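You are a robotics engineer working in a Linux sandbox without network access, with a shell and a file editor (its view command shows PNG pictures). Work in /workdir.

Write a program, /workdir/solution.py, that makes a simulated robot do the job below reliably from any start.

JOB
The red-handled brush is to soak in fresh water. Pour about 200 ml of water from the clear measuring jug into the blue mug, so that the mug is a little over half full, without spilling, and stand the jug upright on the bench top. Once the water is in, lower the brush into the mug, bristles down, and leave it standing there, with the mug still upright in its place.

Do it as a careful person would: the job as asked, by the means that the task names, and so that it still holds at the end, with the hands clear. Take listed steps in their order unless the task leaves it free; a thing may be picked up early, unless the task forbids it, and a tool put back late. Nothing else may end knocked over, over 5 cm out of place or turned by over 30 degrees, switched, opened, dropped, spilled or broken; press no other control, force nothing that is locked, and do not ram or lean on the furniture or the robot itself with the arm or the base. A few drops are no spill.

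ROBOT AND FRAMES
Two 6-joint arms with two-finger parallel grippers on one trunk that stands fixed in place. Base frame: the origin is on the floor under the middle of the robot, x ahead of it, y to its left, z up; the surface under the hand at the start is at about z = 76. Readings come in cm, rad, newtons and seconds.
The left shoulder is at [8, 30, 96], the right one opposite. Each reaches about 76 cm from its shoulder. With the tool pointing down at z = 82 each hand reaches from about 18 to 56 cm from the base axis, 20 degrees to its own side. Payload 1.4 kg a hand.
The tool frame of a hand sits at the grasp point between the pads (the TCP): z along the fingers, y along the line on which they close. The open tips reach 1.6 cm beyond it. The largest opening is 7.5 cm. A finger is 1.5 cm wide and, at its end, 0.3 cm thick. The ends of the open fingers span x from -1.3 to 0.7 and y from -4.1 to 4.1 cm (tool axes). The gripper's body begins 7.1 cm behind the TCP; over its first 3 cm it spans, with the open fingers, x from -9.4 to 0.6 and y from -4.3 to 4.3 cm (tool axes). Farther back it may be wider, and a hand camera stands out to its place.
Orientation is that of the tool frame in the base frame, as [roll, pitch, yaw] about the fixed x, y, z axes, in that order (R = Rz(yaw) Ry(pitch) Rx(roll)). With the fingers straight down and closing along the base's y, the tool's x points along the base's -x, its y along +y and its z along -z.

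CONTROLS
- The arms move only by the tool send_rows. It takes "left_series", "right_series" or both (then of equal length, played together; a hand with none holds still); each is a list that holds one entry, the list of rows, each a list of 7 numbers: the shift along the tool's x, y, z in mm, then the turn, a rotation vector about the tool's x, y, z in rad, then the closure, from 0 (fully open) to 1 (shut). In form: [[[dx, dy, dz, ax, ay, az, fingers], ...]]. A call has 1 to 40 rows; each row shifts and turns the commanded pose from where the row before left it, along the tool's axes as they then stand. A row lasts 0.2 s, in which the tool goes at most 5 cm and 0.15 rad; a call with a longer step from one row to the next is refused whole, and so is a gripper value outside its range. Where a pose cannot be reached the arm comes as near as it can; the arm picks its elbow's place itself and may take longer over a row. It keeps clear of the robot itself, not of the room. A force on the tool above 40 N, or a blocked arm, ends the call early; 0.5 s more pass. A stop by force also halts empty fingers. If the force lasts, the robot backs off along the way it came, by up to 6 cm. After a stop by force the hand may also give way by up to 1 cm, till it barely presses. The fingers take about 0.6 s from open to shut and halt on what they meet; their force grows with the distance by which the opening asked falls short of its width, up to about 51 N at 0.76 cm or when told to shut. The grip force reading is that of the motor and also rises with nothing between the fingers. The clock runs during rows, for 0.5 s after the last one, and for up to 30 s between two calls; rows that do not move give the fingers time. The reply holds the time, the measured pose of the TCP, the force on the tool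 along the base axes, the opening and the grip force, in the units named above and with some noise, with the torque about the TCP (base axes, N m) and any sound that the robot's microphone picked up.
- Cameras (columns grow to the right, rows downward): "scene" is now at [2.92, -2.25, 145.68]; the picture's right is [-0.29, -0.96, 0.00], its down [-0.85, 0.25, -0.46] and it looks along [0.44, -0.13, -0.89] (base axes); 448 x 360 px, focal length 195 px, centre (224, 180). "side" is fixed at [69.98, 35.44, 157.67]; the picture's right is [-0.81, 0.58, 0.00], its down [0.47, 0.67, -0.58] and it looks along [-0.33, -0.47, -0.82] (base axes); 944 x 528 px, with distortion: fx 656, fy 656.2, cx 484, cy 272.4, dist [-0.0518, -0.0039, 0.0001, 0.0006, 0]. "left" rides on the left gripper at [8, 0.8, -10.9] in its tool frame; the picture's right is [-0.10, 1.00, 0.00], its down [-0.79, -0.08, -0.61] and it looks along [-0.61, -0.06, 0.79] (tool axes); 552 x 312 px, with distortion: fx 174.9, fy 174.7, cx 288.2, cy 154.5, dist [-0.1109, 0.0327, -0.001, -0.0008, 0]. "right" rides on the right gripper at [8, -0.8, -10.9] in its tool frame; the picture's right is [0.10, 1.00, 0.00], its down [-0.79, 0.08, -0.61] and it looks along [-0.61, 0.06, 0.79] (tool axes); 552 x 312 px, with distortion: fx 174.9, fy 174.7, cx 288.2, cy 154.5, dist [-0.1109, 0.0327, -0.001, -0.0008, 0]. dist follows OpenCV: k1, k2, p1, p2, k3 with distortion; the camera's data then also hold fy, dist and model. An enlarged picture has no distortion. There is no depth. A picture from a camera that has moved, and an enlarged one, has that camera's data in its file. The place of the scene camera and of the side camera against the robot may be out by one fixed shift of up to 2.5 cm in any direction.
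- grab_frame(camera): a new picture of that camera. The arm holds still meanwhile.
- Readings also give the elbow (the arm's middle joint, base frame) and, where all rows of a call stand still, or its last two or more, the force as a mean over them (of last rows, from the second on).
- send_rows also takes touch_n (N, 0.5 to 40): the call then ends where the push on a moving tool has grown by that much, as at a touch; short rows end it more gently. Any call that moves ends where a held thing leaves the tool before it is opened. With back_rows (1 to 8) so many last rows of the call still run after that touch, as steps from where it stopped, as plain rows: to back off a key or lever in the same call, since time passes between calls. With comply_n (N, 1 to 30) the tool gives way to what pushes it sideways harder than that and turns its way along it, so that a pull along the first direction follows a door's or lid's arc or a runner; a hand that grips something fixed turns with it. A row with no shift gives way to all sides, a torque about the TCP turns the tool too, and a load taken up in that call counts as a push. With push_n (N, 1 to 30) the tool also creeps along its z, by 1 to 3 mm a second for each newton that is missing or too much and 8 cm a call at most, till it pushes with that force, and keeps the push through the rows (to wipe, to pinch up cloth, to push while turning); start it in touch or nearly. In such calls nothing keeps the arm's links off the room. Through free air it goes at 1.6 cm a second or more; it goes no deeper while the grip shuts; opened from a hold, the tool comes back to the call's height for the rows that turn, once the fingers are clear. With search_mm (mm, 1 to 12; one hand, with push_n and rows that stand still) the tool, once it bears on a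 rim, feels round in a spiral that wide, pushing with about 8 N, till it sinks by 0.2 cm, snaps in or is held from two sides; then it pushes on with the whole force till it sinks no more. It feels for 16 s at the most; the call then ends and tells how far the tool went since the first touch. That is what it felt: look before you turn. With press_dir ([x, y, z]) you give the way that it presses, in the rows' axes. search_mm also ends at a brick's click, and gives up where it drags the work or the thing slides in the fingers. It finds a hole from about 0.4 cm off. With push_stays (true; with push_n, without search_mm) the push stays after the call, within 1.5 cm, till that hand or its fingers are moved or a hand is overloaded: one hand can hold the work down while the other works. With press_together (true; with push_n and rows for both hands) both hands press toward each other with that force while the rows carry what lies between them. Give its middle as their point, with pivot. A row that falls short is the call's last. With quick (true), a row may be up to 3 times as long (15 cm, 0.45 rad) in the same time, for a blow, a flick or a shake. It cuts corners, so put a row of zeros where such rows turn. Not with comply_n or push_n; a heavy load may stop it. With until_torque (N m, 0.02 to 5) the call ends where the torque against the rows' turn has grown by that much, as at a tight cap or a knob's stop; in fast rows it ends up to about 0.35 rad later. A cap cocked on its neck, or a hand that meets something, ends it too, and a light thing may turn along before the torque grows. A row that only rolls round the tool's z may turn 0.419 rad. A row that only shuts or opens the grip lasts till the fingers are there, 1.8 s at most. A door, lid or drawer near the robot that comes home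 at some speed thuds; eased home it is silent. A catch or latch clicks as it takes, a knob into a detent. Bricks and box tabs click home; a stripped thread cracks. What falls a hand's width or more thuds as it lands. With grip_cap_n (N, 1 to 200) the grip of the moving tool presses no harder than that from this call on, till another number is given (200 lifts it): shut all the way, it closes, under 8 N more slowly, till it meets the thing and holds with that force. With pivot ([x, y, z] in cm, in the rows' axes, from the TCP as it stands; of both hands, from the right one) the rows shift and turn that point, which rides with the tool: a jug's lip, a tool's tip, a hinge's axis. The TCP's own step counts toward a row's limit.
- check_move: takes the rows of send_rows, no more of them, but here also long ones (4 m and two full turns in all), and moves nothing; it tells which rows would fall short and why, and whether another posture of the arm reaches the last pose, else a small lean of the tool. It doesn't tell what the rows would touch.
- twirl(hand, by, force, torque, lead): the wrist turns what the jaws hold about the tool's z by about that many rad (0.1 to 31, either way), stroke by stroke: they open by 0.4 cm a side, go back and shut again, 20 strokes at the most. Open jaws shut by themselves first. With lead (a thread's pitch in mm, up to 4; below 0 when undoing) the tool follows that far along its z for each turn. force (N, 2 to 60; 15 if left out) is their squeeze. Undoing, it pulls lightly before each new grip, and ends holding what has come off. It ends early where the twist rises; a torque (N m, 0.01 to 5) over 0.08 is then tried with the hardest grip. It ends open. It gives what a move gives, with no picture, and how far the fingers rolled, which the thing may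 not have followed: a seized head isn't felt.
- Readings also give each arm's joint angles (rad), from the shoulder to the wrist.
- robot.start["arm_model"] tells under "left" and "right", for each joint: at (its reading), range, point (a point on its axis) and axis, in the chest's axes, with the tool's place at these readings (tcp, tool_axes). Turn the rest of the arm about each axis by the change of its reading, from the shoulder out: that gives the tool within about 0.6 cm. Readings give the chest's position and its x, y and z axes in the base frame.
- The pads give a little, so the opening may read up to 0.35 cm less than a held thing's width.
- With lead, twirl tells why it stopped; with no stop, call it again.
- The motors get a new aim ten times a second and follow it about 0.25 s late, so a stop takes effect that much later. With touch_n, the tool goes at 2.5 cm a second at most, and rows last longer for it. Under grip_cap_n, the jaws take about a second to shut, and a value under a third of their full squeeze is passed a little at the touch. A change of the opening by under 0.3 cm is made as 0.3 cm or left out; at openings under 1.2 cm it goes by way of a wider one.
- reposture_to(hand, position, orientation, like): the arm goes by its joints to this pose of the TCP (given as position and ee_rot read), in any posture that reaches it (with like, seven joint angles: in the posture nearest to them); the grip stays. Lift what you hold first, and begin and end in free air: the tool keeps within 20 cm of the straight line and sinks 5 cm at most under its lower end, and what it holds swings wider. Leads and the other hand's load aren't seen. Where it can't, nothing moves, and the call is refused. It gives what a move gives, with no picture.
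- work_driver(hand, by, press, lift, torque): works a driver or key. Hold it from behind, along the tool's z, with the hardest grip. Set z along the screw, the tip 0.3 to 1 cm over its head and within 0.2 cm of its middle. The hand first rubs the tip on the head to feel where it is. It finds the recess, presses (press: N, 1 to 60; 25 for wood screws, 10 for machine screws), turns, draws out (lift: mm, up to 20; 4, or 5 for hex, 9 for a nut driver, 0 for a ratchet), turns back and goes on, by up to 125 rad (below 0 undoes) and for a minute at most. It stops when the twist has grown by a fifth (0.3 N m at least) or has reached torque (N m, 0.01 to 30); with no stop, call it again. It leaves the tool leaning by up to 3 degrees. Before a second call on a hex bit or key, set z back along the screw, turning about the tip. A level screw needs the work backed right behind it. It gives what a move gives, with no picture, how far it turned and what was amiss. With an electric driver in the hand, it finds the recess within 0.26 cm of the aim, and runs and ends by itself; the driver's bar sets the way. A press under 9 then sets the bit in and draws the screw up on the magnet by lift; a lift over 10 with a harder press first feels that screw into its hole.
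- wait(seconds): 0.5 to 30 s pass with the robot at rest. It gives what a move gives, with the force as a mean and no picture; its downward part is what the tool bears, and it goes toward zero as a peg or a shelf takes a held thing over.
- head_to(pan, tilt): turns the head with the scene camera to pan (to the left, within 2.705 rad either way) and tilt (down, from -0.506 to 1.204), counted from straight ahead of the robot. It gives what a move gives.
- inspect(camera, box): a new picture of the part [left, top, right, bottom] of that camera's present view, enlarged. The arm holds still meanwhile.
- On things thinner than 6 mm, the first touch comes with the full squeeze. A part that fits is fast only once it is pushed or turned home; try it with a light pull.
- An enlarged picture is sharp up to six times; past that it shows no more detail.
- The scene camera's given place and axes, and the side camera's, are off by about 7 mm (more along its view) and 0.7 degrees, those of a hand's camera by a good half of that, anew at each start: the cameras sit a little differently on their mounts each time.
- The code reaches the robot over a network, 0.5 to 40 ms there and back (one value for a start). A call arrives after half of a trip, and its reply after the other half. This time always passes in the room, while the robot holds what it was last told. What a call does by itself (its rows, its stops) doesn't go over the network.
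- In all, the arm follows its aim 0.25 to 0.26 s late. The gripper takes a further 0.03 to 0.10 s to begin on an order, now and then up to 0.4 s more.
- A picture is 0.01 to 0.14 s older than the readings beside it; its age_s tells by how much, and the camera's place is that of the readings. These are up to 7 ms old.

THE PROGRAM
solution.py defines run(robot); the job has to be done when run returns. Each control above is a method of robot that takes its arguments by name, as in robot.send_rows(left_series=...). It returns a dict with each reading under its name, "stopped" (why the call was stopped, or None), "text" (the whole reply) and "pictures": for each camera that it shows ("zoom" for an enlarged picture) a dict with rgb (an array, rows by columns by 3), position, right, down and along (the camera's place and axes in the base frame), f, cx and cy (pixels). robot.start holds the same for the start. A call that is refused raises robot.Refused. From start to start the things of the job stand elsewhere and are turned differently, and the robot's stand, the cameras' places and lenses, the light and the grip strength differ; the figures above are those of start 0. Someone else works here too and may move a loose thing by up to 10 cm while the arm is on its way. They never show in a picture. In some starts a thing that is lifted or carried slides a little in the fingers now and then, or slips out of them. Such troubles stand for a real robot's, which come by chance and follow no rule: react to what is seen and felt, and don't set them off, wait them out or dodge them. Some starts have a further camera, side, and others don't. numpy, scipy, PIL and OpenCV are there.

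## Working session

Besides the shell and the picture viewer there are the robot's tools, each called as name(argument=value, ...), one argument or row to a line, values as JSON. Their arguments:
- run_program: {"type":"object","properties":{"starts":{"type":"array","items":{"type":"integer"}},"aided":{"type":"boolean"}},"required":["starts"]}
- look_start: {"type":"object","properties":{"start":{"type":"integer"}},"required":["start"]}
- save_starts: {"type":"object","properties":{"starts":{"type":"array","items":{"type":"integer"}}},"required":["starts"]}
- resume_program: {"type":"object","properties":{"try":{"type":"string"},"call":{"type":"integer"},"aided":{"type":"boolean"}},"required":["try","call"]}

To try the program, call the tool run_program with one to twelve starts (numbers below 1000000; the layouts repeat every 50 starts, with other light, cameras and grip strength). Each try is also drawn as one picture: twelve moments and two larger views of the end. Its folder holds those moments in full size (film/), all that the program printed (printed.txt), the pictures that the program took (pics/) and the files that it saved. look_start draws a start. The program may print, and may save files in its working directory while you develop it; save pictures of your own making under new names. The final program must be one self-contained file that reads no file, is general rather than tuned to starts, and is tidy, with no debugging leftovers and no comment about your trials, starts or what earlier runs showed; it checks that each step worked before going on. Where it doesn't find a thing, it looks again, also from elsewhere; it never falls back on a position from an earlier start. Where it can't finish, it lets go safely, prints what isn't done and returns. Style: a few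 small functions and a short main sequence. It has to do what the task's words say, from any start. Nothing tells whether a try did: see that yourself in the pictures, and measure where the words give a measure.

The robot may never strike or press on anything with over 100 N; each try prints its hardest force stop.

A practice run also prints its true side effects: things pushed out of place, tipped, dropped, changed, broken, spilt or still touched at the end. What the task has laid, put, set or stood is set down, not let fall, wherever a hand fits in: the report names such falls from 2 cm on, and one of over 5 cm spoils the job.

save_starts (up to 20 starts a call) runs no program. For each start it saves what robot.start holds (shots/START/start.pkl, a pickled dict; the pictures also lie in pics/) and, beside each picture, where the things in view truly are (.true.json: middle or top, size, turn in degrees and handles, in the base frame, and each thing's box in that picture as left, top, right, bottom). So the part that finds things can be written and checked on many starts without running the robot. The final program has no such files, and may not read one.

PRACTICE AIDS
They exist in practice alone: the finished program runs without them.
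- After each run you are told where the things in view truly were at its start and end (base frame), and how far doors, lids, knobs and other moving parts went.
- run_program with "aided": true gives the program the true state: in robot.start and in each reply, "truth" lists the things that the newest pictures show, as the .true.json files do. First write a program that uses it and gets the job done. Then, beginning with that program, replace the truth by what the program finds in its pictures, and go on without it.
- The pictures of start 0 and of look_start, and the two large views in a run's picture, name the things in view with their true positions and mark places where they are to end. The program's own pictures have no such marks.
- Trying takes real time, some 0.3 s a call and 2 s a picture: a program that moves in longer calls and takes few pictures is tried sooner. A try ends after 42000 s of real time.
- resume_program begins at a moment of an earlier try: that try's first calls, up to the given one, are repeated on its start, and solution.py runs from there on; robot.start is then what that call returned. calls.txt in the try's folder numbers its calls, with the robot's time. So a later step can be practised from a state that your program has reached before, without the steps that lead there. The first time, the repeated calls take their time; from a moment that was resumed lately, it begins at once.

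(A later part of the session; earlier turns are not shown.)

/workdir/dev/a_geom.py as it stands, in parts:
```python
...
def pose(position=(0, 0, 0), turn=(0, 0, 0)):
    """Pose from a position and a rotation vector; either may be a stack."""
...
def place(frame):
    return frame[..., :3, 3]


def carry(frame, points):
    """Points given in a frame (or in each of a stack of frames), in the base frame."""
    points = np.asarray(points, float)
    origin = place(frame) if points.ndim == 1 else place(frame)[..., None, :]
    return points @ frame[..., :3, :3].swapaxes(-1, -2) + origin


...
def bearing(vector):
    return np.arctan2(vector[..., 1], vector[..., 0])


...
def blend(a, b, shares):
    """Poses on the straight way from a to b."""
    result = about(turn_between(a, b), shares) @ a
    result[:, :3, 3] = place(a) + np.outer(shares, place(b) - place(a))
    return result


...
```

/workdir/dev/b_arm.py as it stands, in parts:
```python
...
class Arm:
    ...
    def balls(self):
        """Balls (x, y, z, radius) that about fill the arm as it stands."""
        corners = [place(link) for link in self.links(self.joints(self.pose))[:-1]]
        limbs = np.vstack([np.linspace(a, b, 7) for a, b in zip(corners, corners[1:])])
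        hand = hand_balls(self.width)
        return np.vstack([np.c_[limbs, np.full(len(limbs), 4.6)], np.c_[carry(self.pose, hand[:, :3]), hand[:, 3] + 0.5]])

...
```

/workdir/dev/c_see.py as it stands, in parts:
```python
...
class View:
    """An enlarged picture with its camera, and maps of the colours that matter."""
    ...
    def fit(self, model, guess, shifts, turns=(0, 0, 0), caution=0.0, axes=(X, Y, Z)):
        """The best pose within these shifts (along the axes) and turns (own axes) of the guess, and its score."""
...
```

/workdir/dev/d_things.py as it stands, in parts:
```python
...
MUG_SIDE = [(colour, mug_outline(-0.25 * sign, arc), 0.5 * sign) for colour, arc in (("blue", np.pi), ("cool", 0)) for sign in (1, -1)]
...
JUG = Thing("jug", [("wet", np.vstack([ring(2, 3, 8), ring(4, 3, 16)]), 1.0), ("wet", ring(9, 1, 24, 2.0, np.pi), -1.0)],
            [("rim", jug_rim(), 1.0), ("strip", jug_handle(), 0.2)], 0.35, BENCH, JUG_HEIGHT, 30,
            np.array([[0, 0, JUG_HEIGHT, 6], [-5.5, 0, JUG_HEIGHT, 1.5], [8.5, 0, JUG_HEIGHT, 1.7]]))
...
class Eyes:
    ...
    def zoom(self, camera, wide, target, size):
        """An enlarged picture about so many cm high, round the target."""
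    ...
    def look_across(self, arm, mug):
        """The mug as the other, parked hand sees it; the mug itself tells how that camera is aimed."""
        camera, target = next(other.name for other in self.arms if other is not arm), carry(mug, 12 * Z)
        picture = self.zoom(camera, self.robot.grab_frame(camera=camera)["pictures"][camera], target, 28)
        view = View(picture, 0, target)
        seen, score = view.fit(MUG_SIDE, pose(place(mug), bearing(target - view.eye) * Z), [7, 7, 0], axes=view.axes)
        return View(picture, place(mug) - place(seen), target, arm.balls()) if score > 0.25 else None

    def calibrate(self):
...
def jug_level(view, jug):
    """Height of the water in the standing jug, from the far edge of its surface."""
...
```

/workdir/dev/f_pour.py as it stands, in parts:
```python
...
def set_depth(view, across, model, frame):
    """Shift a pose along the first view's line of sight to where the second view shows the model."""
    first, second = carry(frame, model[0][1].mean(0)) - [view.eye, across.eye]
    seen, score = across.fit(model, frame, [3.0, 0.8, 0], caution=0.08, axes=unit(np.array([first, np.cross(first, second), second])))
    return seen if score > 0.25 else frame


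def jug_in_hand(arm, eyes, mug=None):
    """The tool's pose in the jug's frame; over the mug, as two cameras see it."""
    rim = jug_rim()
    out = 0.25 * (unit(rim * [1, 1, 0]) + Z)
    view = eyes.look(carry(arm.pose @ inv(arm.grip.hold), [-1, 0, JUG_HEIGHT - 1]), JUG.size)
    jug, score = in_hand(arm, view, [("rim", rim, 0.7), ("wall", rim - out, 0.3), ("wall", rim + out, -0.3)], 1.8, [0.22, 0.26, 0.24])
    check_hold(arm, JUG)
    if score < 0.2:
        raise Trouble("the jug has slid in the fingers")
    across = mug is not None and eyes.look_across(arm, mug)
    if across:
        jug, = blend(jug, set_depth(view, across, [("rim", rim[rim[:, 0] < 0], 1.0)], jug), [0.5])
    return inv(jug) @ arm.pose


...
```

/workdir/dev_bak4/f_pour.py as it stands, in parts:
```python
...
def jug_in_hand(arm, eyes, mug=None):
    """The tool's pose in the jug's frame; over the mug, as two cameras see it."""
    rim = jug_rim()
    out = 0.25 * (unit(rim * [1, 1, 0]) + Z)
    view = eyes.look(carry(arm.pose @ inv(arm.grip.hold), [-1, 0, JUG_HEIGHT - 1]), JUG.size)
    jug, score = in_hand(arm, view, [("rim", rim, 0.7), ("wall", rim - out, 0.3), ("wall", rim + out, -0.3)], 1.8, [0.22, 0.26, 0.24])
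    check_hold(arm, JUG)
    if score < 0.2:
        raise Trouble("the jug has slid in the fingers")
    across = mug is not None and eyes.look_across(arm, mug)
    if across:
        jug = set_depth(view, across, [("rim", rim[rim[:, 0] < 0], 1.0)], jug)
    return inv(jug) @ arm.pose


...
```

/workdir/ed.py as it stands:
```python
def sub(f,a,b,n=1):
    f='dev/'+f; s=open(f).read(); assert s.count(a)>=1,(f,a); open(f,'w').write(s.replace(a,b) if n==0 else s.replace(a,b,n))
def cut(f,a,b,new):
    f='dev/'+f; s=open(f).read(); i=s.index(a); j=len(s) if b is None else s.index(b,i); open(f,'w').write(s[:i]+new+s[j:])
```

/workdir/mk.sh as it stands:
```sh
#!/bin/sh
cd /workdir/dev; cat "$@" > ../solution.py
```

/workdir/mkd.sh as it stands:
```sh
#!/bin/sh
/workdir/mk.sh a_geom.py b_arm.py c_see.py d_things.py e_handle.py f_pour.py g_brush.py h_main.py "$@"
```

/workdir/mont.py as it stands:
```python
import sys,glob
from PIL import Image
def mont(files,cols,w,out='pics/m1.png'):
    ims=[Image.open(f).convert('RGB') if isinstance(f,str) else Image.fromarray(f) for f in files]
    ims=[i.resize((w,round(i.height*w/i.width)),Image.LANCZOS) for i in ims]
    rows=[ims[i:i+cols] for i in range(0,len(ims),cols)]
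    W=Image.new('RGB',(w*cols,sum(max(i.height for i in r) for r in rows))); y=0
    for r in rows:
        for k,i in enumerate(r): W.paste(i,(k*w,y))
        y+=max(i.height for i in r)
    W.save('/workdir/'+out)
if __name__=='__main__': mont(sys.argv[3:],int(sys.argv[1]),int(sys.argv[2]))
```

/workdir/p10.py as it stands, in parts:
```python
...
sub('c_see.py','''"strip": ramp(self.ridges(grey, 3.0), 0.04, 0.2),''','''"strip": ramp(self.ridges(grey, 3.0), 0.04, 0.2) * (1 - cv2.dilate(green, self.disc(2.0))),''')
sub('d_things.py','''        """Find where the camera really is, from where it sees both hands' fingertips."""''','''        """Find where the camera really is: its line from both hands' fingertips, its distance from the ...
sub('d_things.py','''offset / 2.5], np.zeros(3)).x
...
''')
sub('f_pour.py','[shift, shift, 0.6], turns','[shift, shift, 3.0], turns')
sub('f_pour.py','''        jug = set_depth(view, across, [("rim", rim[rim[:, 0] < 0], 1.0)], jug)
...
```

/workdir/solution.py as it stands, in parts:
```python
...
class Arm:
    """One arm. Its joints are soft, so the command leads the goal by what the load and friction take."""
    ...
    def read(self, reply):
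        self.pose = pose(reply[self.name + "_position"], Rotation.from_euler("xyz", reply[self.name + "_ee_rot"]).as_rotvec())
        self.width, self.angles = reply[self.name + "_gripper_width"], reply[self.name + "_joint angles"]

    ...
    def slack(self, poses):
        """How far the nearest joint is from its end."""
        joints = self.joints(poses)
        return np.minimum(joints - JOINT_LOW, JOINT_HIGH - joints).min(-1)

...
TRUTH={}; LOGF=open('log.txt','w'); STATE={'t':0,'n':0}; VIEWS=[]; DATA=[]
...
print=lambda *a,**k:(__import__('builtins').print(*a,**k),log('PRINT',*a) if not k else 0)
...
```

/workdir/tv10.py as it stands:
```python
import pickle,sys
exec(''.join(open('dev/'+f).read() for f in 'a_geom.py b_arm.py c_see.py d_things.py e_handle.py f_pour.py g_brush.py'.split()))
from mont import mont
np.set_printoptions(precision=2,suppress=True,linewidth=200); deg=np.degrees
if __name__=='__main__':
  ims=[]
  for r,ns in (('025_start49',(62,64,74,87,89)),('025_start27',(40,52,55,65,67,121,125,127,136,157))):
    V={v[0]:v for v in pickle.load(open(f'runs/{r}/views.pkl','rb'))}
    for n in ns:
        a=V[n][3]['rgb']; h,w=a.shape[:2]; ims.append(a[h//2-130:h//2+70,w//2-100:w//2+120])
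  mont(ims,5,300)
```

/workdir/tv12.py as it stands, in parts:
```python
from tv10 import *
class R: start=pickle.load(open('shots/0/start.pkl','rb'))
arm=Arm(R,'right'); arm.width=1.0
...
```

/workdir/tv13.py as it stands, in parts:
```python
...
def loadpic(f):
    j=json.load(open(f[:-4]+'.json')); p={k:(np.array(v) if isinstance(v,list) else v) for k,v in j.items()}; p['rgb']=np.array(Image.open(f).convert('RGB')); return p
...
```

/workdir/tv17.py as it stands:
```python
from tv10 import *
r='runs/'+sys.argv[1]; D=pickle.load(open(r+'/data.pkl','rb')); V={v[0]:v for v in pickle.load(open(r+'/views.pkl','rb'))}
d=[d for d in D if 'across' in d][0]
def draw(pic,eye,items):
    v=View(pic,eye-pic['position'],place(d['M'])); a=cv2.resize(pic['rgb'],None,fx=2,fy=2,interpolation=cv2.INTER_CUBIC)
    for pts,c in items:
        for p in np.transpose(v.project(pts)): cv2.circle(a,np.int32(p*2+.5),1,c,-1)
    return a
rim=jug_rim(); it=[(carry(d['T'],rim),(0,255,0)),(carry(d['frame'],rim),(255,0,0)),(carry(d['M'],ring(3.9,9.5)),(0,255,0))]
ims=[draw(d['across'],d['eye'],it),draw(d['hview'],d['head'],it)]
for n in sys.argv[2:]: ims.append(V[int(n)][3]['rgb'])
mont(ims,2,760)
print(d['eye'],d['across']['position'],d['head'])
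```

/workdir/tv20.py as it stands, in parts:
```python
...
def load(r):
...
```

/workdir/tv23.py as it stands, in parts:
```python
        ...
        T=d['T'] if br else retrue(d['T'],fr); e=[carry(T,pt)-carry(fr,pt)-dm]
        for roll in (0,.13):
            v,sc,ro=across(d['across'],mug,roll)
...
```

```bash
cd /workdir; cat > p11.py <<'E'
from ed import *
sub('d_things.py','''        seen, score = view.fit(MUG_SIDE, pose(place(mug), bearing(target - view.eye) * Z), [7, 7, 0], axes=view.axes)
        return View(picture, place(mug) - place(seen), target, arm.balls()) if score > 0.25 else None
''','''        upright = pose(place(mug), bearing(target - view.eye) * Z)
        seen, score = view.fit(MUG_SIDE, upright, [7, 7, 0], [0.22, 0, 0], axes=view.axes)
        remedy = upright @ inv(seen)
        picture.update({axis: remedy[:3, :3] @ picture[axis] for axis in ("right", "down", "along")})
        return View(picture, carry(remedy, view.eye) - view.eye, target, arm.balls()) if score > 0.25 else None
''')
sub('f_pour.py','''        jug, = blend(jug, set_depth(view, across, [("rim", rim[rim[:, 0] < 0], 1.0)], jug), [0.5])
''','''        jug = set_depth(view, across, [("rim", rim[rim[:, 0] < 0], 1.0)], jug)
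''')
E
python p11.py; sed -i 's/for roll in (0,.13)/for roll in (.13,.22)/' tv23.py; python tv23.py 030 032 > o1.txt & python tv23.py 033; wait; grep -vE "start(1|2|3[29]|4|7)" o1.txt; python tv17.py 033_start44
```

```text
033_start20 0.79 0.79 -3.0 0.79 0.79 -3.0 [ 0.9  0.3 -0.5] [0.6 0.5 0.4] [0.6 0.5 0.4]
033_start21 0.89 0.75 -3.2 0.89 0.75 -3.3 [ 0.3  0.1 -0.2] [-0.5  0.   0.2] [-0.4  0.   0.2]
033_start33 0.85 0.86  0.9 0.85 0.86  0.5 [ 0.   0.1 -0. ] [ 0.2  0.2 -0.1] [ 0.4  0.2 -0.1]
033_start34 0.90 0.73  1.0 0.90 0.73  0.9 [ 0.4 -0.1 -0.5] [0.3 0.2 0.2] [0.4 0.2 0.2]
033_start36 0.80 0.76  2.3 0.80 0.76  2.4 [-0.1  0.3 -0.2] [-0.2  0.4  0.3] [-0.2  0.4  0.3]
033_start37 0.72 0.72 -2.4 0.72 0.73 -2.5 [ 1.   0.1 -0.5] [0.3 0.1 0.1] [0.4 0.1 0. ]
033_start41 0.72 0.70  1.0 0.72 0.69  1.1 [-0.1  0.2 -0.2] [-0.2  0.3  0.3] [-0.3  0.3  0.3]
033_start44 0.92 0.14  7.4 0.93 0.47  9.0 [-0.2  0.1 -0.5] [-0.2  0.1 -0.5] [0.3 0.4 0.1]
033_start45 0.77 0.75  1.9 0.77 0.75  2.0 [-0.2  0.3 -0.2] [-0.3  0.4  0.2] [-0.3  0.4  0.2]
033_start47 0.80 0.79 -0.2 0.80 0.77  0.2 [-0.1  0.2 -0. ] [-0.4  0.2  0.4] [-0.5  0.2  0.3]
brush 22
[[-0.06  0.06 -0.02  0.77  0.24  0.61  1.34  0.51  1.09]
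 [-0.01  0.    0.15  0.39  0.2   0.25  1.17  0.34  0.78]
 [ 0.    0.01  0.14  0.39  0.2   0.24  1.16  0.35  0.8 ]]
jug 10
[[ 0.2   0.15 -0.29  0.41  0.11  0.18  0.99  0.29  0.51]
 [-0.03  0.23  0.14  0.35  0.14  0.25  0.59  0.45  0.51]
 [ 0.02  0.26  0.2   0.39  0.14  0.15  0.56  0.45  0.42]]
030_start31 0.66 0.74  7.1 0.66 0.74  6.9 [ 0.7  0.3 -0.5] [ 0.1  0.2 -0. ] [ 0.2  0.2 -0. ]
brush 35
[[-0.02  0.21 -0.1   0.99  0.22  0.9   2.19  0.71  2.28]
 [-0.02  0.17  0.01  0.26  0.22  0.15  0.72  0.61  0.33]
 [-0.03  0.17  0.03  0.26  0.22  0.16  0.74  0.6   0.39]]
jug 17
[[ 0.26  0.25 -0.27  0.38  0.12  0.32  0.92  0.46  0.92]
 [ 0.05  0.35  0.25  0.33  0.16  0.11  0.71  0.62  0.43]
 [ 0.03  0.34  0.25  0.33  0.15  0.11  0.61  0.6   0.42]]
[ 22.52  45.17 103.53] [ 22.63  44.74 105.18] [  4.56   0.07 146.11]
```

View /workdir/pics/m1.png

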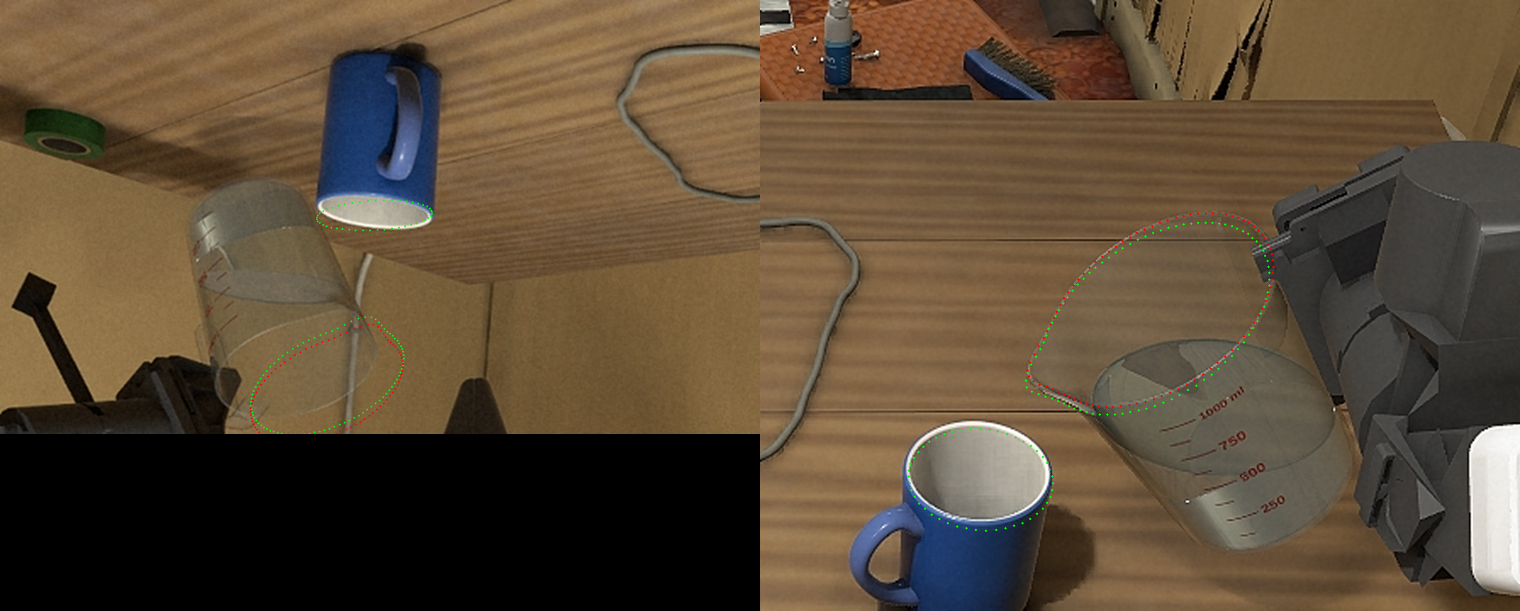

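```bash
cd /workdir; ./mkd.sh; wc -l solution.py; python -m pyflakes solution.py 2>&1 | head; python - <<'E'
import ast,re
s=open('solution.py').read(); t=ast.parse(s)
names=[n.name for n in ast.walk(t) if isinstance(n,(ast.FunctionDef,ast.ClassDef))]+[x.id for n in t.body if isinstance(n,ast.Assign) for x in ast.walk(n.targets[0]) if isinstance(x,ast.Name)]+[a.asname or a.name for n in t.body if isinstance(n,(ast.Import,ast.ImportFrom)) for a in n.names]
print('unused',[n for n in names if len(re.findall(r'\b'+n+r'\b',s))<2])
print('longest fn',sorted([(n.end_lineno-n.lineno+1,n.name) for n in ast.walk(t) if isinstance(n,ast.FunctionDef)])[-6:], 'longest line',max(map(len,s.split('\n'))))
print(re.findall(r'open\(|pickle|truth|TRUTH',s))
exec(s)
import pickle
class R: start=pickle.load(open('shots/0/start.pkl','rb'))
a=Arm(R,'right')
try: print(a.slack(np.zeros((0,4,4))).shape)
except Exception as e: print('empty stack:',repr(e))
E
```

```text
1023 solution.py
python3.13: No module named pyflakes
unused ['run']
longest fn [(19, 'take'), (22, 'fill_mug'), (22, 'follow'), (22, 'plan_shift'), (22, 'stand_brush'), (28, '__init__')] longest line 147
[]
(0,)
```

run_program(
  starts=[207,242,246,200,202,203,209,211,213,216,227,235],
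  aided=false,
)

```text
start 207: the program ran to its end; ended at 252 s after 213 calls; force stops 0; side effects: none; picture: runs/034_start207/film.png
truly, at the start (base frame, cm): measuring jug middle [48.4, -25.9, 83.2], turned -142.0 degrees; mug middle [69.9, 8.8, 80.7], turned 171.0 degrees; wooden bench top top [78.0, 30.0, 76.0], turned -90.0 degrees; dusting brush middle [53.1, 5.2, 76.8], turned -75.0 degrees; insulating tape middle [64.0, -40.0, 76.9], turned -90.0 degrees; right bench drawer middle [55.4, -6.0, 63.6], slid to 0.0 (shut 0.0, open 34.0)
truly, at the end (base frame, cm): measuring jug middle [59.1, -16.2, 83.2], turned -113.0 degrees; mug middle [69.9, 8.8, 80.7], turned 171.0 degrees; wooden bench top top [78.0, 30.0, 76.0], turned -90.0 degrees; dusting brush middle [69.5, 9.9, 86.8], turned -32.0 degrees; insulating tape middle [64.0, -40.0, 76.9], turned -90.0 degrees
truly, parts that move: right bench drawer slides from 0 (shut) to 340 (open) mm: 0 at the start, 0 to 0 on the way, 0 at the end; black speed dial turns from 0 (shut) to 135 (open) degrees: 0 at the start, 0 to 0 on the way, 0 at the end; neck bracket turns from 0 (shut) to 35 (open) degrees: -0 at the start, -0 to -0 on the way, -0 at the end
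The mug holds about 207 ml and the jug stands on the bench.
The brush stands in the mug.

start 242: the program ran to its end; ended at 339 s after 269 calls; force stops 0; side effects: none; picture: runs/034_start242/film.png
truly, at the start (base frame, cm): measuring jug middle [60.4, -18.9, 83.2], turned 141.0 degrees; mug middle [71.2, 8.4, 80.7], turned -74.0 degrees; wooden bench top top [78.0, 30.0, 76.0], turned -90.0 degrees; dusting brush middle [57.1, 5.1, 76.8], turned -84.0 degrees; insulating tape middle [64.0, -40.0, 76.9], turned -90.0 degrees; right bench drawer middle [55.4, -6.0, 63.6], slid to 0.0 (shut 0.0, open 34.0)
truly, at the end (base frame, cm): measuring jug middle [61.5, -14.9, 83.2], turned -99.0 degrees; mug middle [71.2, 8.4, 80.7], turned -74.0 degrees; wooden bench top top [78.0, 30.0, 76.0], turned -90.0 degrees; dusting brush middle [68.4, 11.3, 86.9], turned -28.0 degrees; insulating tape middle [64.0, -40.0, 76.9], turned -90.0 degrees
truly, parts that move: right bench drawer slides from 0 (shut) to 340 (open) mm: 0 at the start, 0 to 0 on the way, 0 at the end; black speed dial turns from 0 (shut) to 135 (open) degrees: 0 at the start, 0 to 0 on the way, 0 at the end; tilt ratchet turns from 0 (shut) to 20 (open) degrees: -0 at the start, -0 to -0 on the way, -0 at the end; neck bracket turns from 0 (shut) to 35 (open) degrees: -0 at the start, -0 to -0 on the way, -0 at the end
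Step failed: the right arm stopped short: stopped in row 19 (right hand): the held thing left the tool; the commanded pose is now the measured one.
The mug holds about 213 ml and the jug stands on the bench.
Step failed: the brush has slid in the fingers.
Step failed: the brush is no longer where it was.
The brush stands in the mug.

start 246: the program ran to its end; ended at 201 s after 175 calls; force stops 0; side effects: none; picture: runs/034_start246/film.png
truly, at the start (base frame, cm): measuring jug middle [52.5, -18.1, 83.2], turned 43.0 degrees; mug middle [54.7, 0.2, 80.7], turned -105.0 degrees; wooden bench top top [73.0, 30.0, 76.0], turned -90.0 degrees; dusting brush middle [44.0, 15.1, 76.8], turned 84.0 degrees; insulating tape middle [59.0, -40.0, 76.9], turned -90.0 degrees; right bench drawer middle [50.4, -6.0, 63.6], slid to 0.0 (shut 0.0, open 34.0); black speed dial middle [84.0, 31.5, 91.8], turned to 0.0 degrees (shut 0.0, open 135.0)
truly, at the end (base frame, cm): measuring jug middle [53.2, -19.3, 83.2], turned -57.0 degrees; mug middle [54.7, 0.2, 80.7], turned -105.0 degrees; wooden bench top top [73.0, 30.0, 76.0], turned -90.0 degrees; dusting brush middle [53.0, 3.3, 86.8], turned -32.0 degrees; insulating tape middle [59.0, -40.0, 76.9], turned -90.0 degrees
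truly, parts that move: right bench drawer slides from 0 (shut) to 340 (open) mm: 0 at the start, 0 to 0 on the way, 0 at the end; black speed dial turns from 0 (shut) to 135 (open) degrees: 0 at the start, 0 to 0 on the way, 0 at the end
The mug holds about 205 ml and the jug stands on the bench.
The brush stands in the mug.

start 200: the program ran to its end; ended at 276 s after 226 calls; force stops 0; side effects: none; picture: runs/034_start200/film.png
truly, at the start (base frame, cm): measuring jug middle [48.2, -16.4, 83.2], turned 23.0 degrees; mug middle [58.1, 1.5, 80.7], turned -159.0 degrees; wooden bench top top [73.0, 25.0, 76.0], turned -90.0 degrees; dusting brush middle [53.0, 12.0, 76.8], turned -180.0 degrees; insulating tape middle [59.0, -45.0, 76.9], turned -90.0 degrees; right bench drawer middle [50.4, -11.0, 63.6], slid to 0.0 (shut 0.0, open 34.0); left bench drawer middle [50.4, 61.0, 63.6], slid to 0.0 (shut 0.0, open 34.0); swing knob middle [76.5, 51.5, 95.5], slid to 0.0 (shut 0.0, open 0.8); white fan head middle [80.5, 44.0, 92.0], turned -152.0 degrees; white guard nut middle [80.5, 44.0, 84.6], turned -152.0 degrees; rear fan guard middle [80.5, 44.0, 80.9], turned -152.0 degrees; motor shaft middle [80.5, 44.0, 80.6], turned to 0.0 degrees (shut 0.0, open 360.0); black speed dial middle [84.0, 26.5, 91.8], turned to 0.0 degrees (shut 0.0, open 135.0)
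truly, at the end (base frame, cm): measuring jug middle [60.9, -19.6, 83.2], turned -75.0 degrees; mug middle [58.1, 1.6, 80.7], turned -159.0 degrees; wooden bench top top [73.0, 25.0, 76.0], turned -90.0 degrees; dusting brush middle [61.9, 0.7, 86.9], turned 145.0 degrees; insulating tape middle [59.0, -45.0, 76.9], turned -90.0 degrees
truly, parts that move: right bench drawer slides from 0 (shut) to 340 (open) mm: 0 at the start, 0 to 0 on the way, 0 at the end; left bench drawer slides from 0 (shut) to 340 (open) mm: 0 at the start, 0 to 0 on the way, 0 at the end; swing knob slides from 0 (shut) to 8 (open) mm: 0 at the start, 0 to 0 on the way, 0 at the end; motor shaft turns from 0 (shut) to 360 (open) degrees: 0 at the start, 0 to 0 on the way, 0 at the end; black speed dial turns from 0 (shut) to 135 (open) degrees: 0 at the start, 0 to 0 on the way, 0 at the end; neck bracket turns from 0 (shut) to 35 (open) degrees: -0 at the start, -0 to -0 on the way, -0 at the end
The mug holds about 219 ml and the jug stands on the bench.
Step failed: the left arm stopped short: stopped in row 9 (left hand): the held thing left the tool; the commanded pose is now the measured one.
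Step failed: the left arm stopped short: stopped in row 15 (left hand): the held thing left the tool; the commanded pose is now the measured one.
The brush stands in the mug.

start 202: the program ran to its end; ended at 295 s after 235 calls; force stops 0; side effects: none; picture: runs/034_start202/film.png
truly, at the start (base frame, cm): measuring jug middle [44.0, -11.9, 83.2], turned 62.0 degrees; mug middle [62.6, 4.5, 80.7], turned 119.0 degrees; wooden bench top top [73.0, 30.0, 76.0], turned -90.0 degrees; dusting brush middle [53.0, 17.0, 76.8], turned -180.0 degrees; insulating tape middle [59.0, -40.0, 76.9], turned -90.0 degrees; right bench drawer middle [50.4, -6.0, 63.6], slid to 0.0 (shut 0.0, open 34.0); black speed dial middle [84.0, 31.5, 91.8], turned to 0.0 degrees (shut 0.0, open 135.0)
truly, at the end (base frame, cm): measuring jug middle [57.8, -23.1, 83.2], turned -74.0 degrees; mug middle [62.7, 4.4, 80.7], turned 119.0 degrees; wooden bench top top [73.0, 30.0, 76.0], turned -90.0 degrees; dusting brush middle [61.3, 4.3, 86.8], turned -32.0 degrees; insulating tape middle [59.0, -40.0, 76.9], turned -90.0 degrees
truly, parts that move: right bench drawer slides from 0 (shut) to 340 (open) mm: 0 at the start, 0 to 0 on the way, 0 at the end; black speed dial turns from 0 (shut) to 135 (open) degrees: 0 at the start, 0 to 0 on the way, 0 at the end; neck bracket turns from 0 (shut) to 35 (open) degrees: -0 at the start, -0 to -0 on the way, -0 at the end; motor shaft turns from 0 (shut) to 360 (open) degrees: 0 at the start, 0 to 0 on the way, 0 at the end; swing knob slides from 0 (shut) to 8 (open) mm: 0 at the start, 0 to 0 on the way, 0 at the end; left bench drawer slides from 0 (shut) to 340 (open) mm: 0 at the start, 0 to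 0 on the way, 0 at the end
The mug holds about 210 ml and the jug stands on the bench.
Step failed: the left arm stopped short: stopped in row 9 (left hand): the held thing left the tool; the commanded pose is now the measured one.
The brush stands in the mug.

start 203: the program ran to its end; ended at 254 s after 202 calls; force stops 0; side effects: none; picture: runs/034_start203/film.png
truly, at the start (base frame, cm): measuring jug middle [60.8, -21.0, 83.2], turned 88.0 degrees; mug middle [60.1, 2.9, 80.7], turned 35.0 degrees; wooden bench top top [78.0, 35.0, 76.0], turned -90.0 degrees; dusting brush middle [58.5, 18.2, 76.8], turned -176.0 degrees; insulating tape middle [64.0, -35.0, 76.9], turned -90.0 degrees; right bench drawer middle [55.4, -1.0, 63.6], slid to 0.0 (shut 0.0, open 34.0)
truly, at the end (base frame, cm): measuring jug middle [54.3, -19.0, 83.2], turned -24.0 degrees; mug middle [60.1, 2.9, 80.7], turned 35.0 degrees; wooden bench top top [78.0, 35.0, 76.0], turned -90.0 degrees; dusting brush middle [59.3, 1.7, 87.7], turned -36.0 degrees; insulating tape middle [64.0, -35.0, 76.9], turned -90.0 degrees
truly, parts that move: right bench drawer slides from 0 (shut) to 340 (open) mm: 0 at the start, 0 to 0 on the way, 0 at the end; black speed dial turns from 0 (shut) to 135 (open) degrees: 0 at the start, 0 to 0 on the way, 0 at the end; neck bracket turns from 0 (shut) to 35 (open) degrees: -0 at the start, -0 to -0 on the way, -0 at the end; motor shaft turns from 0 (shut) to 360 (open) degrees: 0 at the start, 0 to 0 on the way, 0 at the end
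The mug holds about 209 ml and the jug stands on the bench.
The brush stands in the mug.

start 209: the program ran to its end; ended at 431 s after 338 calls; force stops 0; side effects: none; picture: runs/034_start209/film.png
truly, at the start (base frame, cm): measuring jug middle [40.3, -10.5, 83.2], turned 102.0 degrees; mug middle [62.8, -10.3, 80.7], turned -85.0 degrees; wooden bench top top [68.0, 25.0, 76.0], turned -90.0 degrees; dusting brush middle [48.0, 12.0, 76.8], turned -180.0 degrees; insulating tape middle [54.0, -45.0, 76.9], turned -90.0 degrees; right bench drawer middle [45.4, -11.0, 63.6], slid to 0.0 (shut 0.0, open 34.0); white fan head middle [75.5, 44.0, 92.0], turned -152.0 degrees; white guard nut middle [75.5, 44.0, 84.6], turned -152.0 degrees; rear fan guard middle [75.5, 44.0, 80.9], turned -152.0 degrees; swing knob middle [71.5, 51.5, 95.5], slid to 0.0 (shut 0.0, open 0.8); motor shaft middle [75.5, 44.0, 80.6], turned to 0.0 degrees (shut 0.0, open 360.0); black speed dial middle [79.0, 26.5, 91.8], turned to 0.0 degrees (shut 0.0, open 135.0); left bench drawer middle [45.4, 61.0, 63.6], slid to 0.0 (shut 0.0, open 34.0); neck bracket middle [79.6, 36.3, 91.7], turned to -0.0 degrees (shut 0.0, open 35.0); tilt ratchet middle [79.8, 35.9, 91.8], turned to -0.0 degrees (shut 0.0, open 20.0); cross-head pivot bolt middle [80.9, 34.0, 91.8], turned 11.0 degrees
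truly, at the end (base frame, cm): measuring jug middle [56.3, -28.0, 83.2], turned -79.0 degrees; mug middle [62.8, -10.3, 80.7], turned -85.0 degrees; wooden bench top top [68.0, 25.0, 76.0], turned -90.0 degrees; dusting brush middle [60.5, -6.9, 86.8], turned -36.0 degrees; insulating tape middle [54.0, -45.0, 76.9], turned -90.0 degrees; swing knob middle [71.5, 51.5, 95.5], slid to 0.0 (shut 0.0, open 0.8)
truly, parts that move: right bench drawer slides from 0 (shut) to 340 (open) mm: 0 at the start, 0 to 0 on the way, 0 at the end; swing knob slides from 0 (shut) to 8 (open) mm: 0 at the start, 0 to 0 on the way, 0 at the end; motor shaft turns from 0 (shut) to 360 (open) degrees: 0 at the start, 0 to 0 on the way, 0 at the end; black speed dial turns from 0 (shut) to 135 (open) degrees: 0 at the start, 0 to 0 on the way, 0 at the end; left bench drawer slides from 0 (shut) to 340 (open) mm: 0 at the start, 0 to 0 on the way, 0 at the end; neck bracket turns from 0 (shut) to 35 (open) degrees: -0 at the start, -0 to -0 on the way, -0 at the end; tilt ratchet turns from 0 (shut) to 20 (open) degrees: -0 at the start, -0 to -0 on the way, -0 at the end
Step failed: the right arm stopped short: stopped in row 17 (right hand): the held thing left the tool; the commanded pose is now the measured one.
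The mug holds about 211 ml and the jug stands on the bench.
Step failed: the brush is no longer where it was.
Step failed: the left arm stopped short: stopped in row 8 (left hand): the held thing left the tool; the commanded pose is now the measured one.
The brush stands in the mug.

start 211: the program ran to its end; ended at 275 s after 239 calls; force stops 0; side effects: none; picture: runs/034_start211/film.png
truly, at the start (base frame, cm): measuring jug middle [51.6, -21.9, 83.2], turned 151.0 degrees; mug middle [66.0, -3.4, 80.7], turned 100.0 degrees; wooden bench top top [73.0, 30.0, 76.0], turned -90.0 degrees; dusting brush middle [48.7, 5.1, 76.8], turned -42.0 degrees; insulating tape middle [59.0, -40.0, 76.9], turned -90.0 degrees; right bench drawer middle [50.4, -6.0, 63.6], slid to 0.0 (shut 0.0, open 34.0); black speed dial middle [84.0, 31.5, 91.8], turned to 0.0 degrees (shut 0.0, open 135.0)
truly, at the end (base frame, cm): measuring jug middle [56.6, -23.8, 83.2], turned -84.0 degrees; mug middle [66.0, -3.4, 80.7], turned 100.0 degrees; wooden bench top top [73.0, 30.0, 76.0], turned -90.0 degrees; dusting brush middle [64.6, -3.2, 86.9], turned -49.0 degrees; insulating tape middle [59.0, -40.0, 76.9], turned -90.0 degrees
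truly, parts that move: right bench drawer slides from 0 (shut) to 340 (open) mm: 0 at the start, 0 to 0 on the way, 0 at the end; black speed dial turns from 0 (shut) to 135 (open) degrees: 0 at the start, 0 to 0 on the way, 0 at the end; neck bracket turns from 0 (shut) to 35 (open) degrees: -0 at the start, -0 to -0 on the way, -0 at the end
The mug holds about 207 ml and the jug stands on the bench.
The brush stands in the mug.

start 213: the program ran to its end; ended at 255 s after 210 calls; force stops 0; side effects: none; picture: runs/034_start213/film.png
truly, at the start (base frame, cm): measuring jug middle [37.2, -24.8, 83.2], turned -30.0 degrees; mug middle [40.8, -4.1, 80.7], turned -127.0 degrees; wooden bench top top [68.0, 25.0, 76.0], turned -90.0 degrees; dusting brush middle [48.0, 12.0, 76.8], turned -180.0 degrees; insulating tape middle [54.0, -45.0, 76.9], turned -90.0 degrees; right bench drawer middle [45.4, -11.0, 63.6], slid to 0.0 (shut 0.0, open 34.0); white guard nut middle [75.5, 44.0, 84.6], turned -152.0 degrees; white fan head middle [75.5, 44.0, 92.0], turned -152.0 degrees; rear fan guard middle [75.5, 44.0, 80.9], turned -152.0 degrees; swing knob middle [71.5, 51.5, 95.5], slid to 0.0 (shut 0.0, open 0.8); motor shaft middle [75.5, 44.0, 80.6], turned to 0.0 degrees (shut 0.0, open 360.0); black speed dial middle [79.0, 26.5, 91.8], turned to 0.0 degrees (shut 0.0, open 135.0); left bench drawer middle [45.4, 61.0, 63.6], slid to 0.0 (shut 0.0, open 34.0); neck bracket middle [79.6, 36.3, 91.7], turned to -0.0 degrees (shut 0.0, open 35.0); cross-head pivot bolt middle [80.9, 34.0, 91.8], turned 11.0 degrees; round fan neck middle [82.3, 31.1, 91.8], turned -152.0 degrees
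truly, at the end (base frame, cm): measuring jug middle [48.7, -22.6, 83.2], turned -47.0 degrees; mug middle [40.8, -4.1, 80.7], turned -127.0 degrees; wooden bench top top [68.0, 25.0, 76.0], turned -90.0 degrees; dusting brush middle [40.8, -2.8, 87.7], turned 3.0 degrees; insulating tape middle [54.0, -45.0, 76.9], turned -90.0 degrees; swing knob middle [71.5, 51.5, 95.5], slid to 0.0 (shut 0.0, open 0.8)
truly, parts that move: right bench drawer slides from 0 (shut) to 340 (open) mm: 0 at the start, 0 to 0 on the way, 0 at the end; swing knob slides from 0 (shut) to 8 (open) mm: 0 at the start, 0 to 0 on the way, 0 at the end; motor shaft turns from 0 (shut) to 360 (open) degrees: 0 at the start, 0 to 0 on the way, 0 at the end; black speed dial turns from 0 (shut) to 135 (open) degrees: 0 at the start, 0 to 0 on the way, 0 at the end; left bench drawer slides from 0 (shut) to 340 (open) mm: 0 at the start, 0 to 0 on the way, 0 at the end; neck bracket turns from 0 (shut) to 35 (open) degrees: -0 at the start, -0 to -0 on the way, -0 at the end
The mug holds about 218 ml and the jug stands on the bench.
The brush stands in the mug.

start 216: the program ran to its end; ended at 328 s after 262 calls; force stops 0; side effects: none; picture: runs/034_start216/film.png
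truly, at the start (base frame, cm): measuring jug middle [51.6, -22.8, 83.2], turned -76.0 degrees; mug middle [62.9, -1.4, 80.7], turned 151.0 degrees; wooden bench top top [73.0, 25.0, 76.0], turned -90.0 degrees; dusting brush middle [39.6, 9.2, 76.8], turned -79.0 degrees; insulating tape middle [59.0, -45.0, 76.9], turned -90.0 degrees; right bench drawer middle [50.4, -11.0, 63.6], slid to 0.0 (shut 0.0, open 34.0); left bench drawer middle [50.4, 61.0, 63.6], slid to 0.0 (shut 0.0, open 34.0); swing knob middle [76.5, 51.5, 95.5], slid to 0.0 (shut 0.0, open 0.8); white fan head middle [80.5, 44.0, 92.0], turned -152.0 degrees; white guard nut middle [80.5, 44.0, 84.6], turned -152.0 degrees; rear fan guard middle [80.5, 44.0, 80.9], turned -152.0 degrees; motor shaft middle [80.5, 44.0, 80.6], turned to 0.0 degrees (shut 0.0, open 360.0); black speed dial middle [84.0, 26.5, 91.8], turned to 0.0 degrees (shut 0.0, open 135.0)
truly, at the end (base frame, cm): measuring jug middle [52.9, -23.2, 83.2], turned -66.0 degrees; mug middle [62.9, -1.4, 80.7], turned 151.0 degrees; wooden bench top top [73.0, 25.0, 76.0], turned -90.0 degrees; dusting brush middle [65.5, -3.0, 87.7], turned -41.0 degrees; insulating tape middle [59.0, -45.0, 76.9], turned -90.0 degrees
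truly, parts that move: right bench drawer slides from 0 (shut) to 340 (open) mm: 0 at the start, 0 to 0 on the way, 0 at the end; left bench drawer slides from 0 (shut) to 340 (open) mm: 0 at the start, 0 to 0 on the way, 0 at the end; swing knob slides from 0 (shut) to 8 (open) mm: 0 at the start, 0 to 0 on the way, 0 at the end; motor shaft turns from 0 (shut) to 360 (open) degrees: 0 at the start, 0 to 0 on the way, 0 at the end; black speed dial turns from 0 (shut) to 135 (open) degrees: 0 at the start, 0 to 0 on the way, 0 at the end; neck bracket turns from 0 (shut) to 35 (open) degrees: -0 at the start, -0 to -0 on the way, -0 at the end
The mug holds about 195 ml and the jug stands on the bench.
Step failed: the brush is no longer where it was.
Step failed: the brush has slid in the fingers.
The brush stands in the mug.

start 227: the program ran to its end; ended at 184 s after 166 calls; force stops 0; side effects: none; picture: runs/034_start227/film.png
truly, at the start (base frame, cm): measuring jug middle [54.6, -16.7, 83.2], turned -21.0 degrees; mug middle [54.4, 0.4, 80.7], turned 52.0 degrees; wooden bench top top [73.0, 30.0, 76.0], turned -90.0 degrees; dusting brush middle [40.9, 20.4, 76.8], turned 70.0 degrees; insulating tape middle [59.0, -40.0, 76.9], turned -90.0 degrees; right bench drawer middle [50.4, -6.0, 63.6], slid to 0.0 (shut 0.0, open 34.0); black speed dial middle [84.0, 31.5, 91.8], turned to 0.0 degrees (shut 0.0, open 135.0)
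truly, at the end (base frame, cm): measuring jug middle [54.8, -17.4, 83.2], turned -9.0 degrees; mug middle [54.4, 0.4, 80.7], turned 52.0 degrees; wooden bench top top [73.0, 30.0, 76.0], turned -90.0 degrees; dusting brush middle [51.1, 0.5, 86.9], turned -35.0 degrees; insulating tape middle [59.0, -40.0, 76.9], turned -90.0 degrees
truly, parts that move: right bench drawer slides from 0 (shut) to 340 (open) mm: 0 at the start, 0 to 0 on the way, 0 at the end; black speed dial turns from 0 (shut) to 135 (open) degrees: 0 at the start, 0 to 0 on the way, 0 at the end
The mug holds about 217 ml and the jug stands on the bench.
Step failed: the brush is no longer where it was.
The brush stands in the mug.

start 235: the program ran to its end; ended at 204 s after 175 calls; force stops 0; side effects: none; picture: runs/034_start235/film.png
truly, at the start (base frame, cm): measuring jug middle [68.3, -22.9, 83.2], turned -19.0 degrees; mug middle [46.3, 3.2, 80.7], turned 146.0 degrees; wooden bench top top [73.0, 30.0, 76.0], turned -90.0 degrees; dusting brush middle [41.4, 23.0, 76.8], turned -94.0 degrees; insulating tape middle [59.0, -40.0, 76.9], turned -90.0 degrees; right bench drawer middle [50.4, -6.0, 63.6], slid to 0.0 (shut 0.0, open 34.0); black speed dial middle [84.0, 31.5, 91.8], turned to 0.0 degrees (shut 0.0, open 135.0)
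truly, at the end (base frame, cm): measuring jug middle [55.9, -19.3, 83.2], turned -42.0 degrees; mug middle [46.3, 3.2, 80.7], turned 146.0 degrees; wooden bench top top [73.0, 30.0, 76.0], turned -90.0 degrees; dusting brush middle [45.6, 3.6, 86.8], turned -32.0 degrees; insulating tape middle [59.0, -40.0, 76.9], turned -90.0 degrees
truly, parts that move: right bench drawer slides from 0 (shut) to 340 (open) mm: 0 at the start, 0 to 0 on the way, 0 at the end; black speed dial turns from 0 (shut) to 135 (open) degrees: 0 at the start, 0 to 0 on the way, 0 at the end; motor shaft turns from 0 (shut) to 360 (open) degrees: 0 at the start, 0 to 0 on the way, 0 at the end; left bench drawer slides from 0 (shut) to 340 (open) mm: 0 at the start, 0 to 0 on the way, 0 at the end; swing knob slides from 0 (shut) to 8 (open) mm: 0 at the start, 0 to 0 on the way, 0 at the end; neck bracket turns from 0 (shut) to 35 (open) degrees: -0 at the start, -0 to -0 on the way, -0 at the end
The mug holds about 199 ml and the jug stands on the bench.
The brush stands in the mug.
```

```bash
cd /workdir; cp solution.py solution_034.py; ls runs/034_start207 runs/034_start207/film; ls runs/034_start207/pics | tail -4; python - <<'E'
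import glob
from mont import mont
from PIL import Image, ImageDraw
import numpy as np
ims=[]
for s in (207,242,246,200,202,203,209,211,213,216,227,235):
    f=sorted(glob.glob(f'runs/034_start{s}/pics/*.png'))[-1]; i=Image.open(f).convert('RGB'); ImageDraw.Draw(i).text((5,5),str(s),fill='white',font_size=24); ims.append(np.array(i))
mont(ims,4,390)
E
```

```text
runs/034_start207:
calls.txt
film
film.png
pics
printed.txt
solution.py

runs/034_start207/film:
00_0s.png
01_13s.png
02_32s.png
03_53s.png
04_75s.png
05_92s.png
06_103s.png
07_121s.png
08_149s.png
09_176s.png
10_214s.png
11_252s.png
242_zoom.json
242_zoom.png
243_zoom.json
243_zoom.png
```

View /workdir/pics/m1.png

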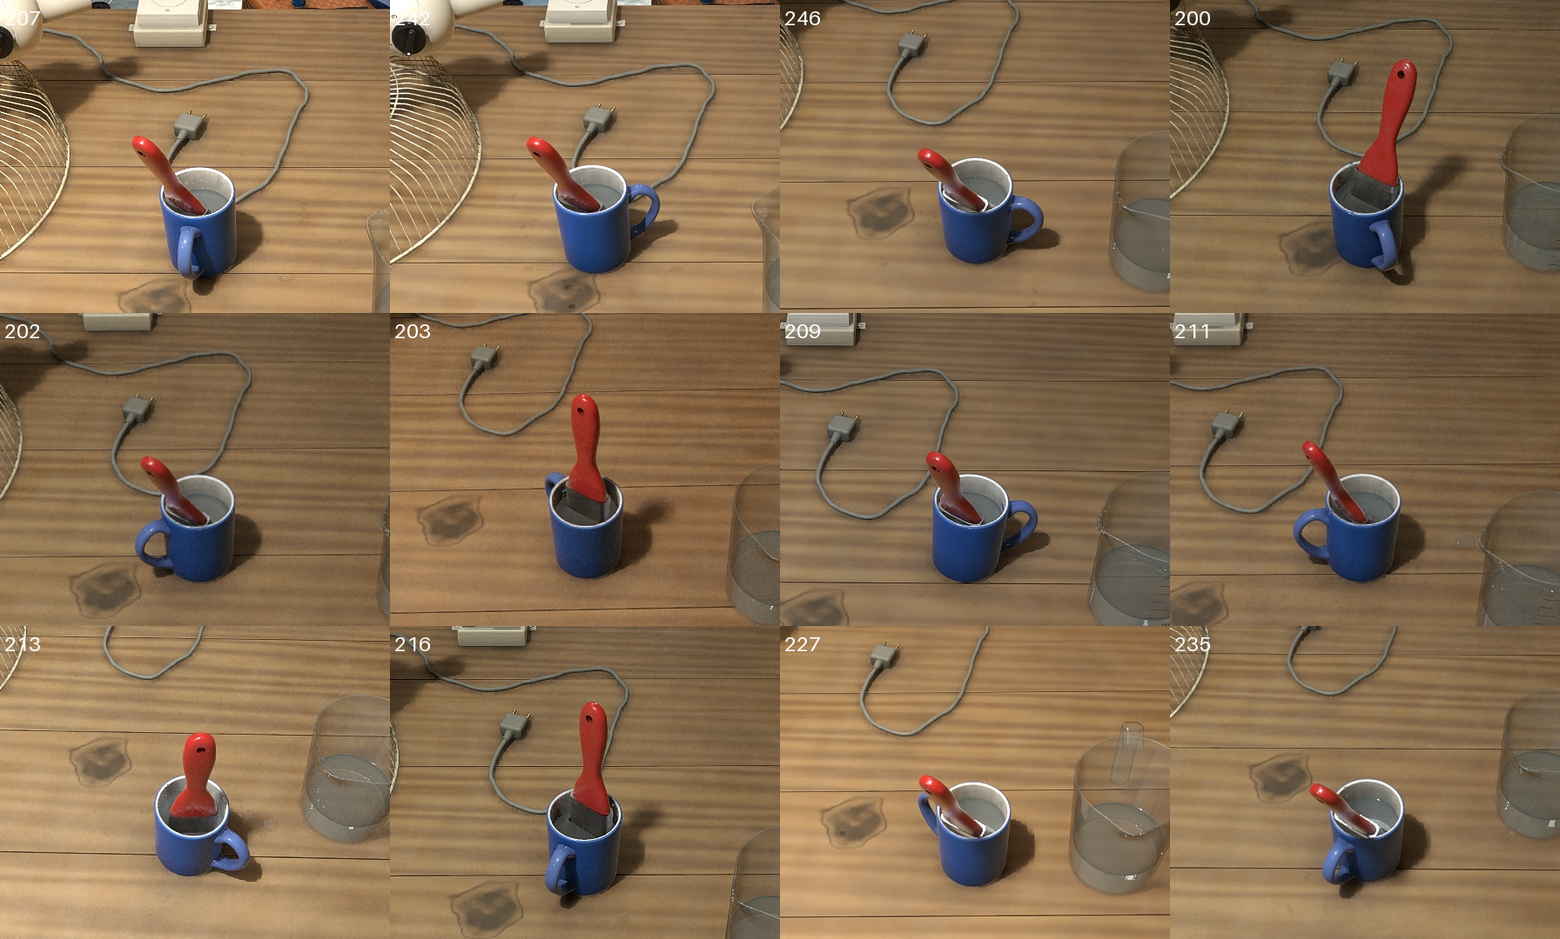

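```bash
cd /workdir; cat > tv24.py <<'E'
from tv13 import *
J={207:((48.4,-25.9,-142),(59.1,-16.2,-113)),242:((60.4,-18.9,141),(61.5,-14.9,-99)),246:((52.5,-18.1,43),(53.2,-19.3,-57)),200:((48.2,-16.4,23),(60.9,-19.6,-75)),202:((44,-11.9,62),(57.8,-23.1,-74)),203:((60.8,-21,88),(54.3,-19,-24)),209:((40.3,-10.5,102),(56.3,-28,-79)),211:((51.6,-21.9,151),(56.6,-23.8,-84)),213:((37.2,-24.8,-30),(48.7,-22.6,-47)),216:((51.6,-22.8,-76),(52.9,-23.2,-66)),227:((54.6,-16.7,-21),(54.8,-17.4,-9)),235:((68.3,-22.9,-19),(55.9,-19.3,-42))}
def levels(run,J):
  for s,ends in J.items():
    fs=sorted(glob.glob(f'runs/{run}_start{s}/pics/*zoom.png')); out=[]
    for (x,y,a),order in zip(ends,(fs,fs[::-1])):
        P=pose([x,y,76],rad(a)*Z)@pose(-1.55*X); t=carry(P,8.7*Z)
        for f in order:
            j=json.load(open(f[:-4]+'.json')); ray=t-j['position']; d=ray@j['along']; p=loadpic(f); h,w=p['rgb'].shape[:2]
            u,v=j['cx']+j['f']*ray@j['right']/d,j['cy']+j['f']*ray@j['down']/d
            if j['position'][2]>140 and np.hypot(u-w/2,v-h/2)<60 and abs(h*d/j['f']-30)<3:
                V=View(p,0,t); F,sc=V.fit(JUG.fine,P,[3.5,3.5,4],[0,0,.06],axes=V.axes)
                if sc>.4: out.append(jug_level(V,F)); break
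    print(s,np.round(out,2),'jug lost %.0f ml'%((out[0]-out[1])*83),re.search(r'about \d+ ml',open(f'runs/{run}_start{s}/printed.txt').read())[0])
if __name__=='__main__': levels('034',J)
E
python tv24.py; sed -n 1,3p runs/034_start216/calls.txt | cut -c1-200; for s in 216 242; do echo == $s; grep -nE "left|right" runs/034_start$s/calls.txt | grep -E "grab_frame" | cut -c1-100; ls runs/034_start$s/pics | grep -E "(left|right).png" | tr '\n' ' '; done
```

```text
207 [7.1  4.85] jug lost 187 ml about 207 ml
242 [6.8  4.45] jug lost 195 ml about 213 ml
246 [6.9 4.6] jug lost 191 ml about 205 ml
200 [6.9 4.4] jug lost 207 ml about 219 ml
202 [7.15 4.75] jug lost 199 ml about 210 ml
203 [6.9  4.55] jug lost 195 ml about 209 ml
209 [6.9 4.5] jug lost 199 ml about 211 ml
211 [6.7  4.35] jug lost 195 ml about 207 ml
213 [6.95 4.5 ] jug lost 203 ml about 218 ml
216 [6.85 4.6 ] jug lost 187 ml about 195 ml
227 [7.   4.65] jug lost 195 ml about 217 ml
235 [6.95 4.8 ] jug lost 178 ml about 199 ml
1 1.3 s head_to
2 1.4 s grab_frame
3 3.1 s send_rows
== 216
000_left.png 000_right.png 091_left.png 186_right.png 191_right.png 264_right.png 269_right.png 278_right.png 283_right.png == 242
000_left.png 000_right.png 149_left.png 221_right.png 286_right.png 291_right.png 
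```

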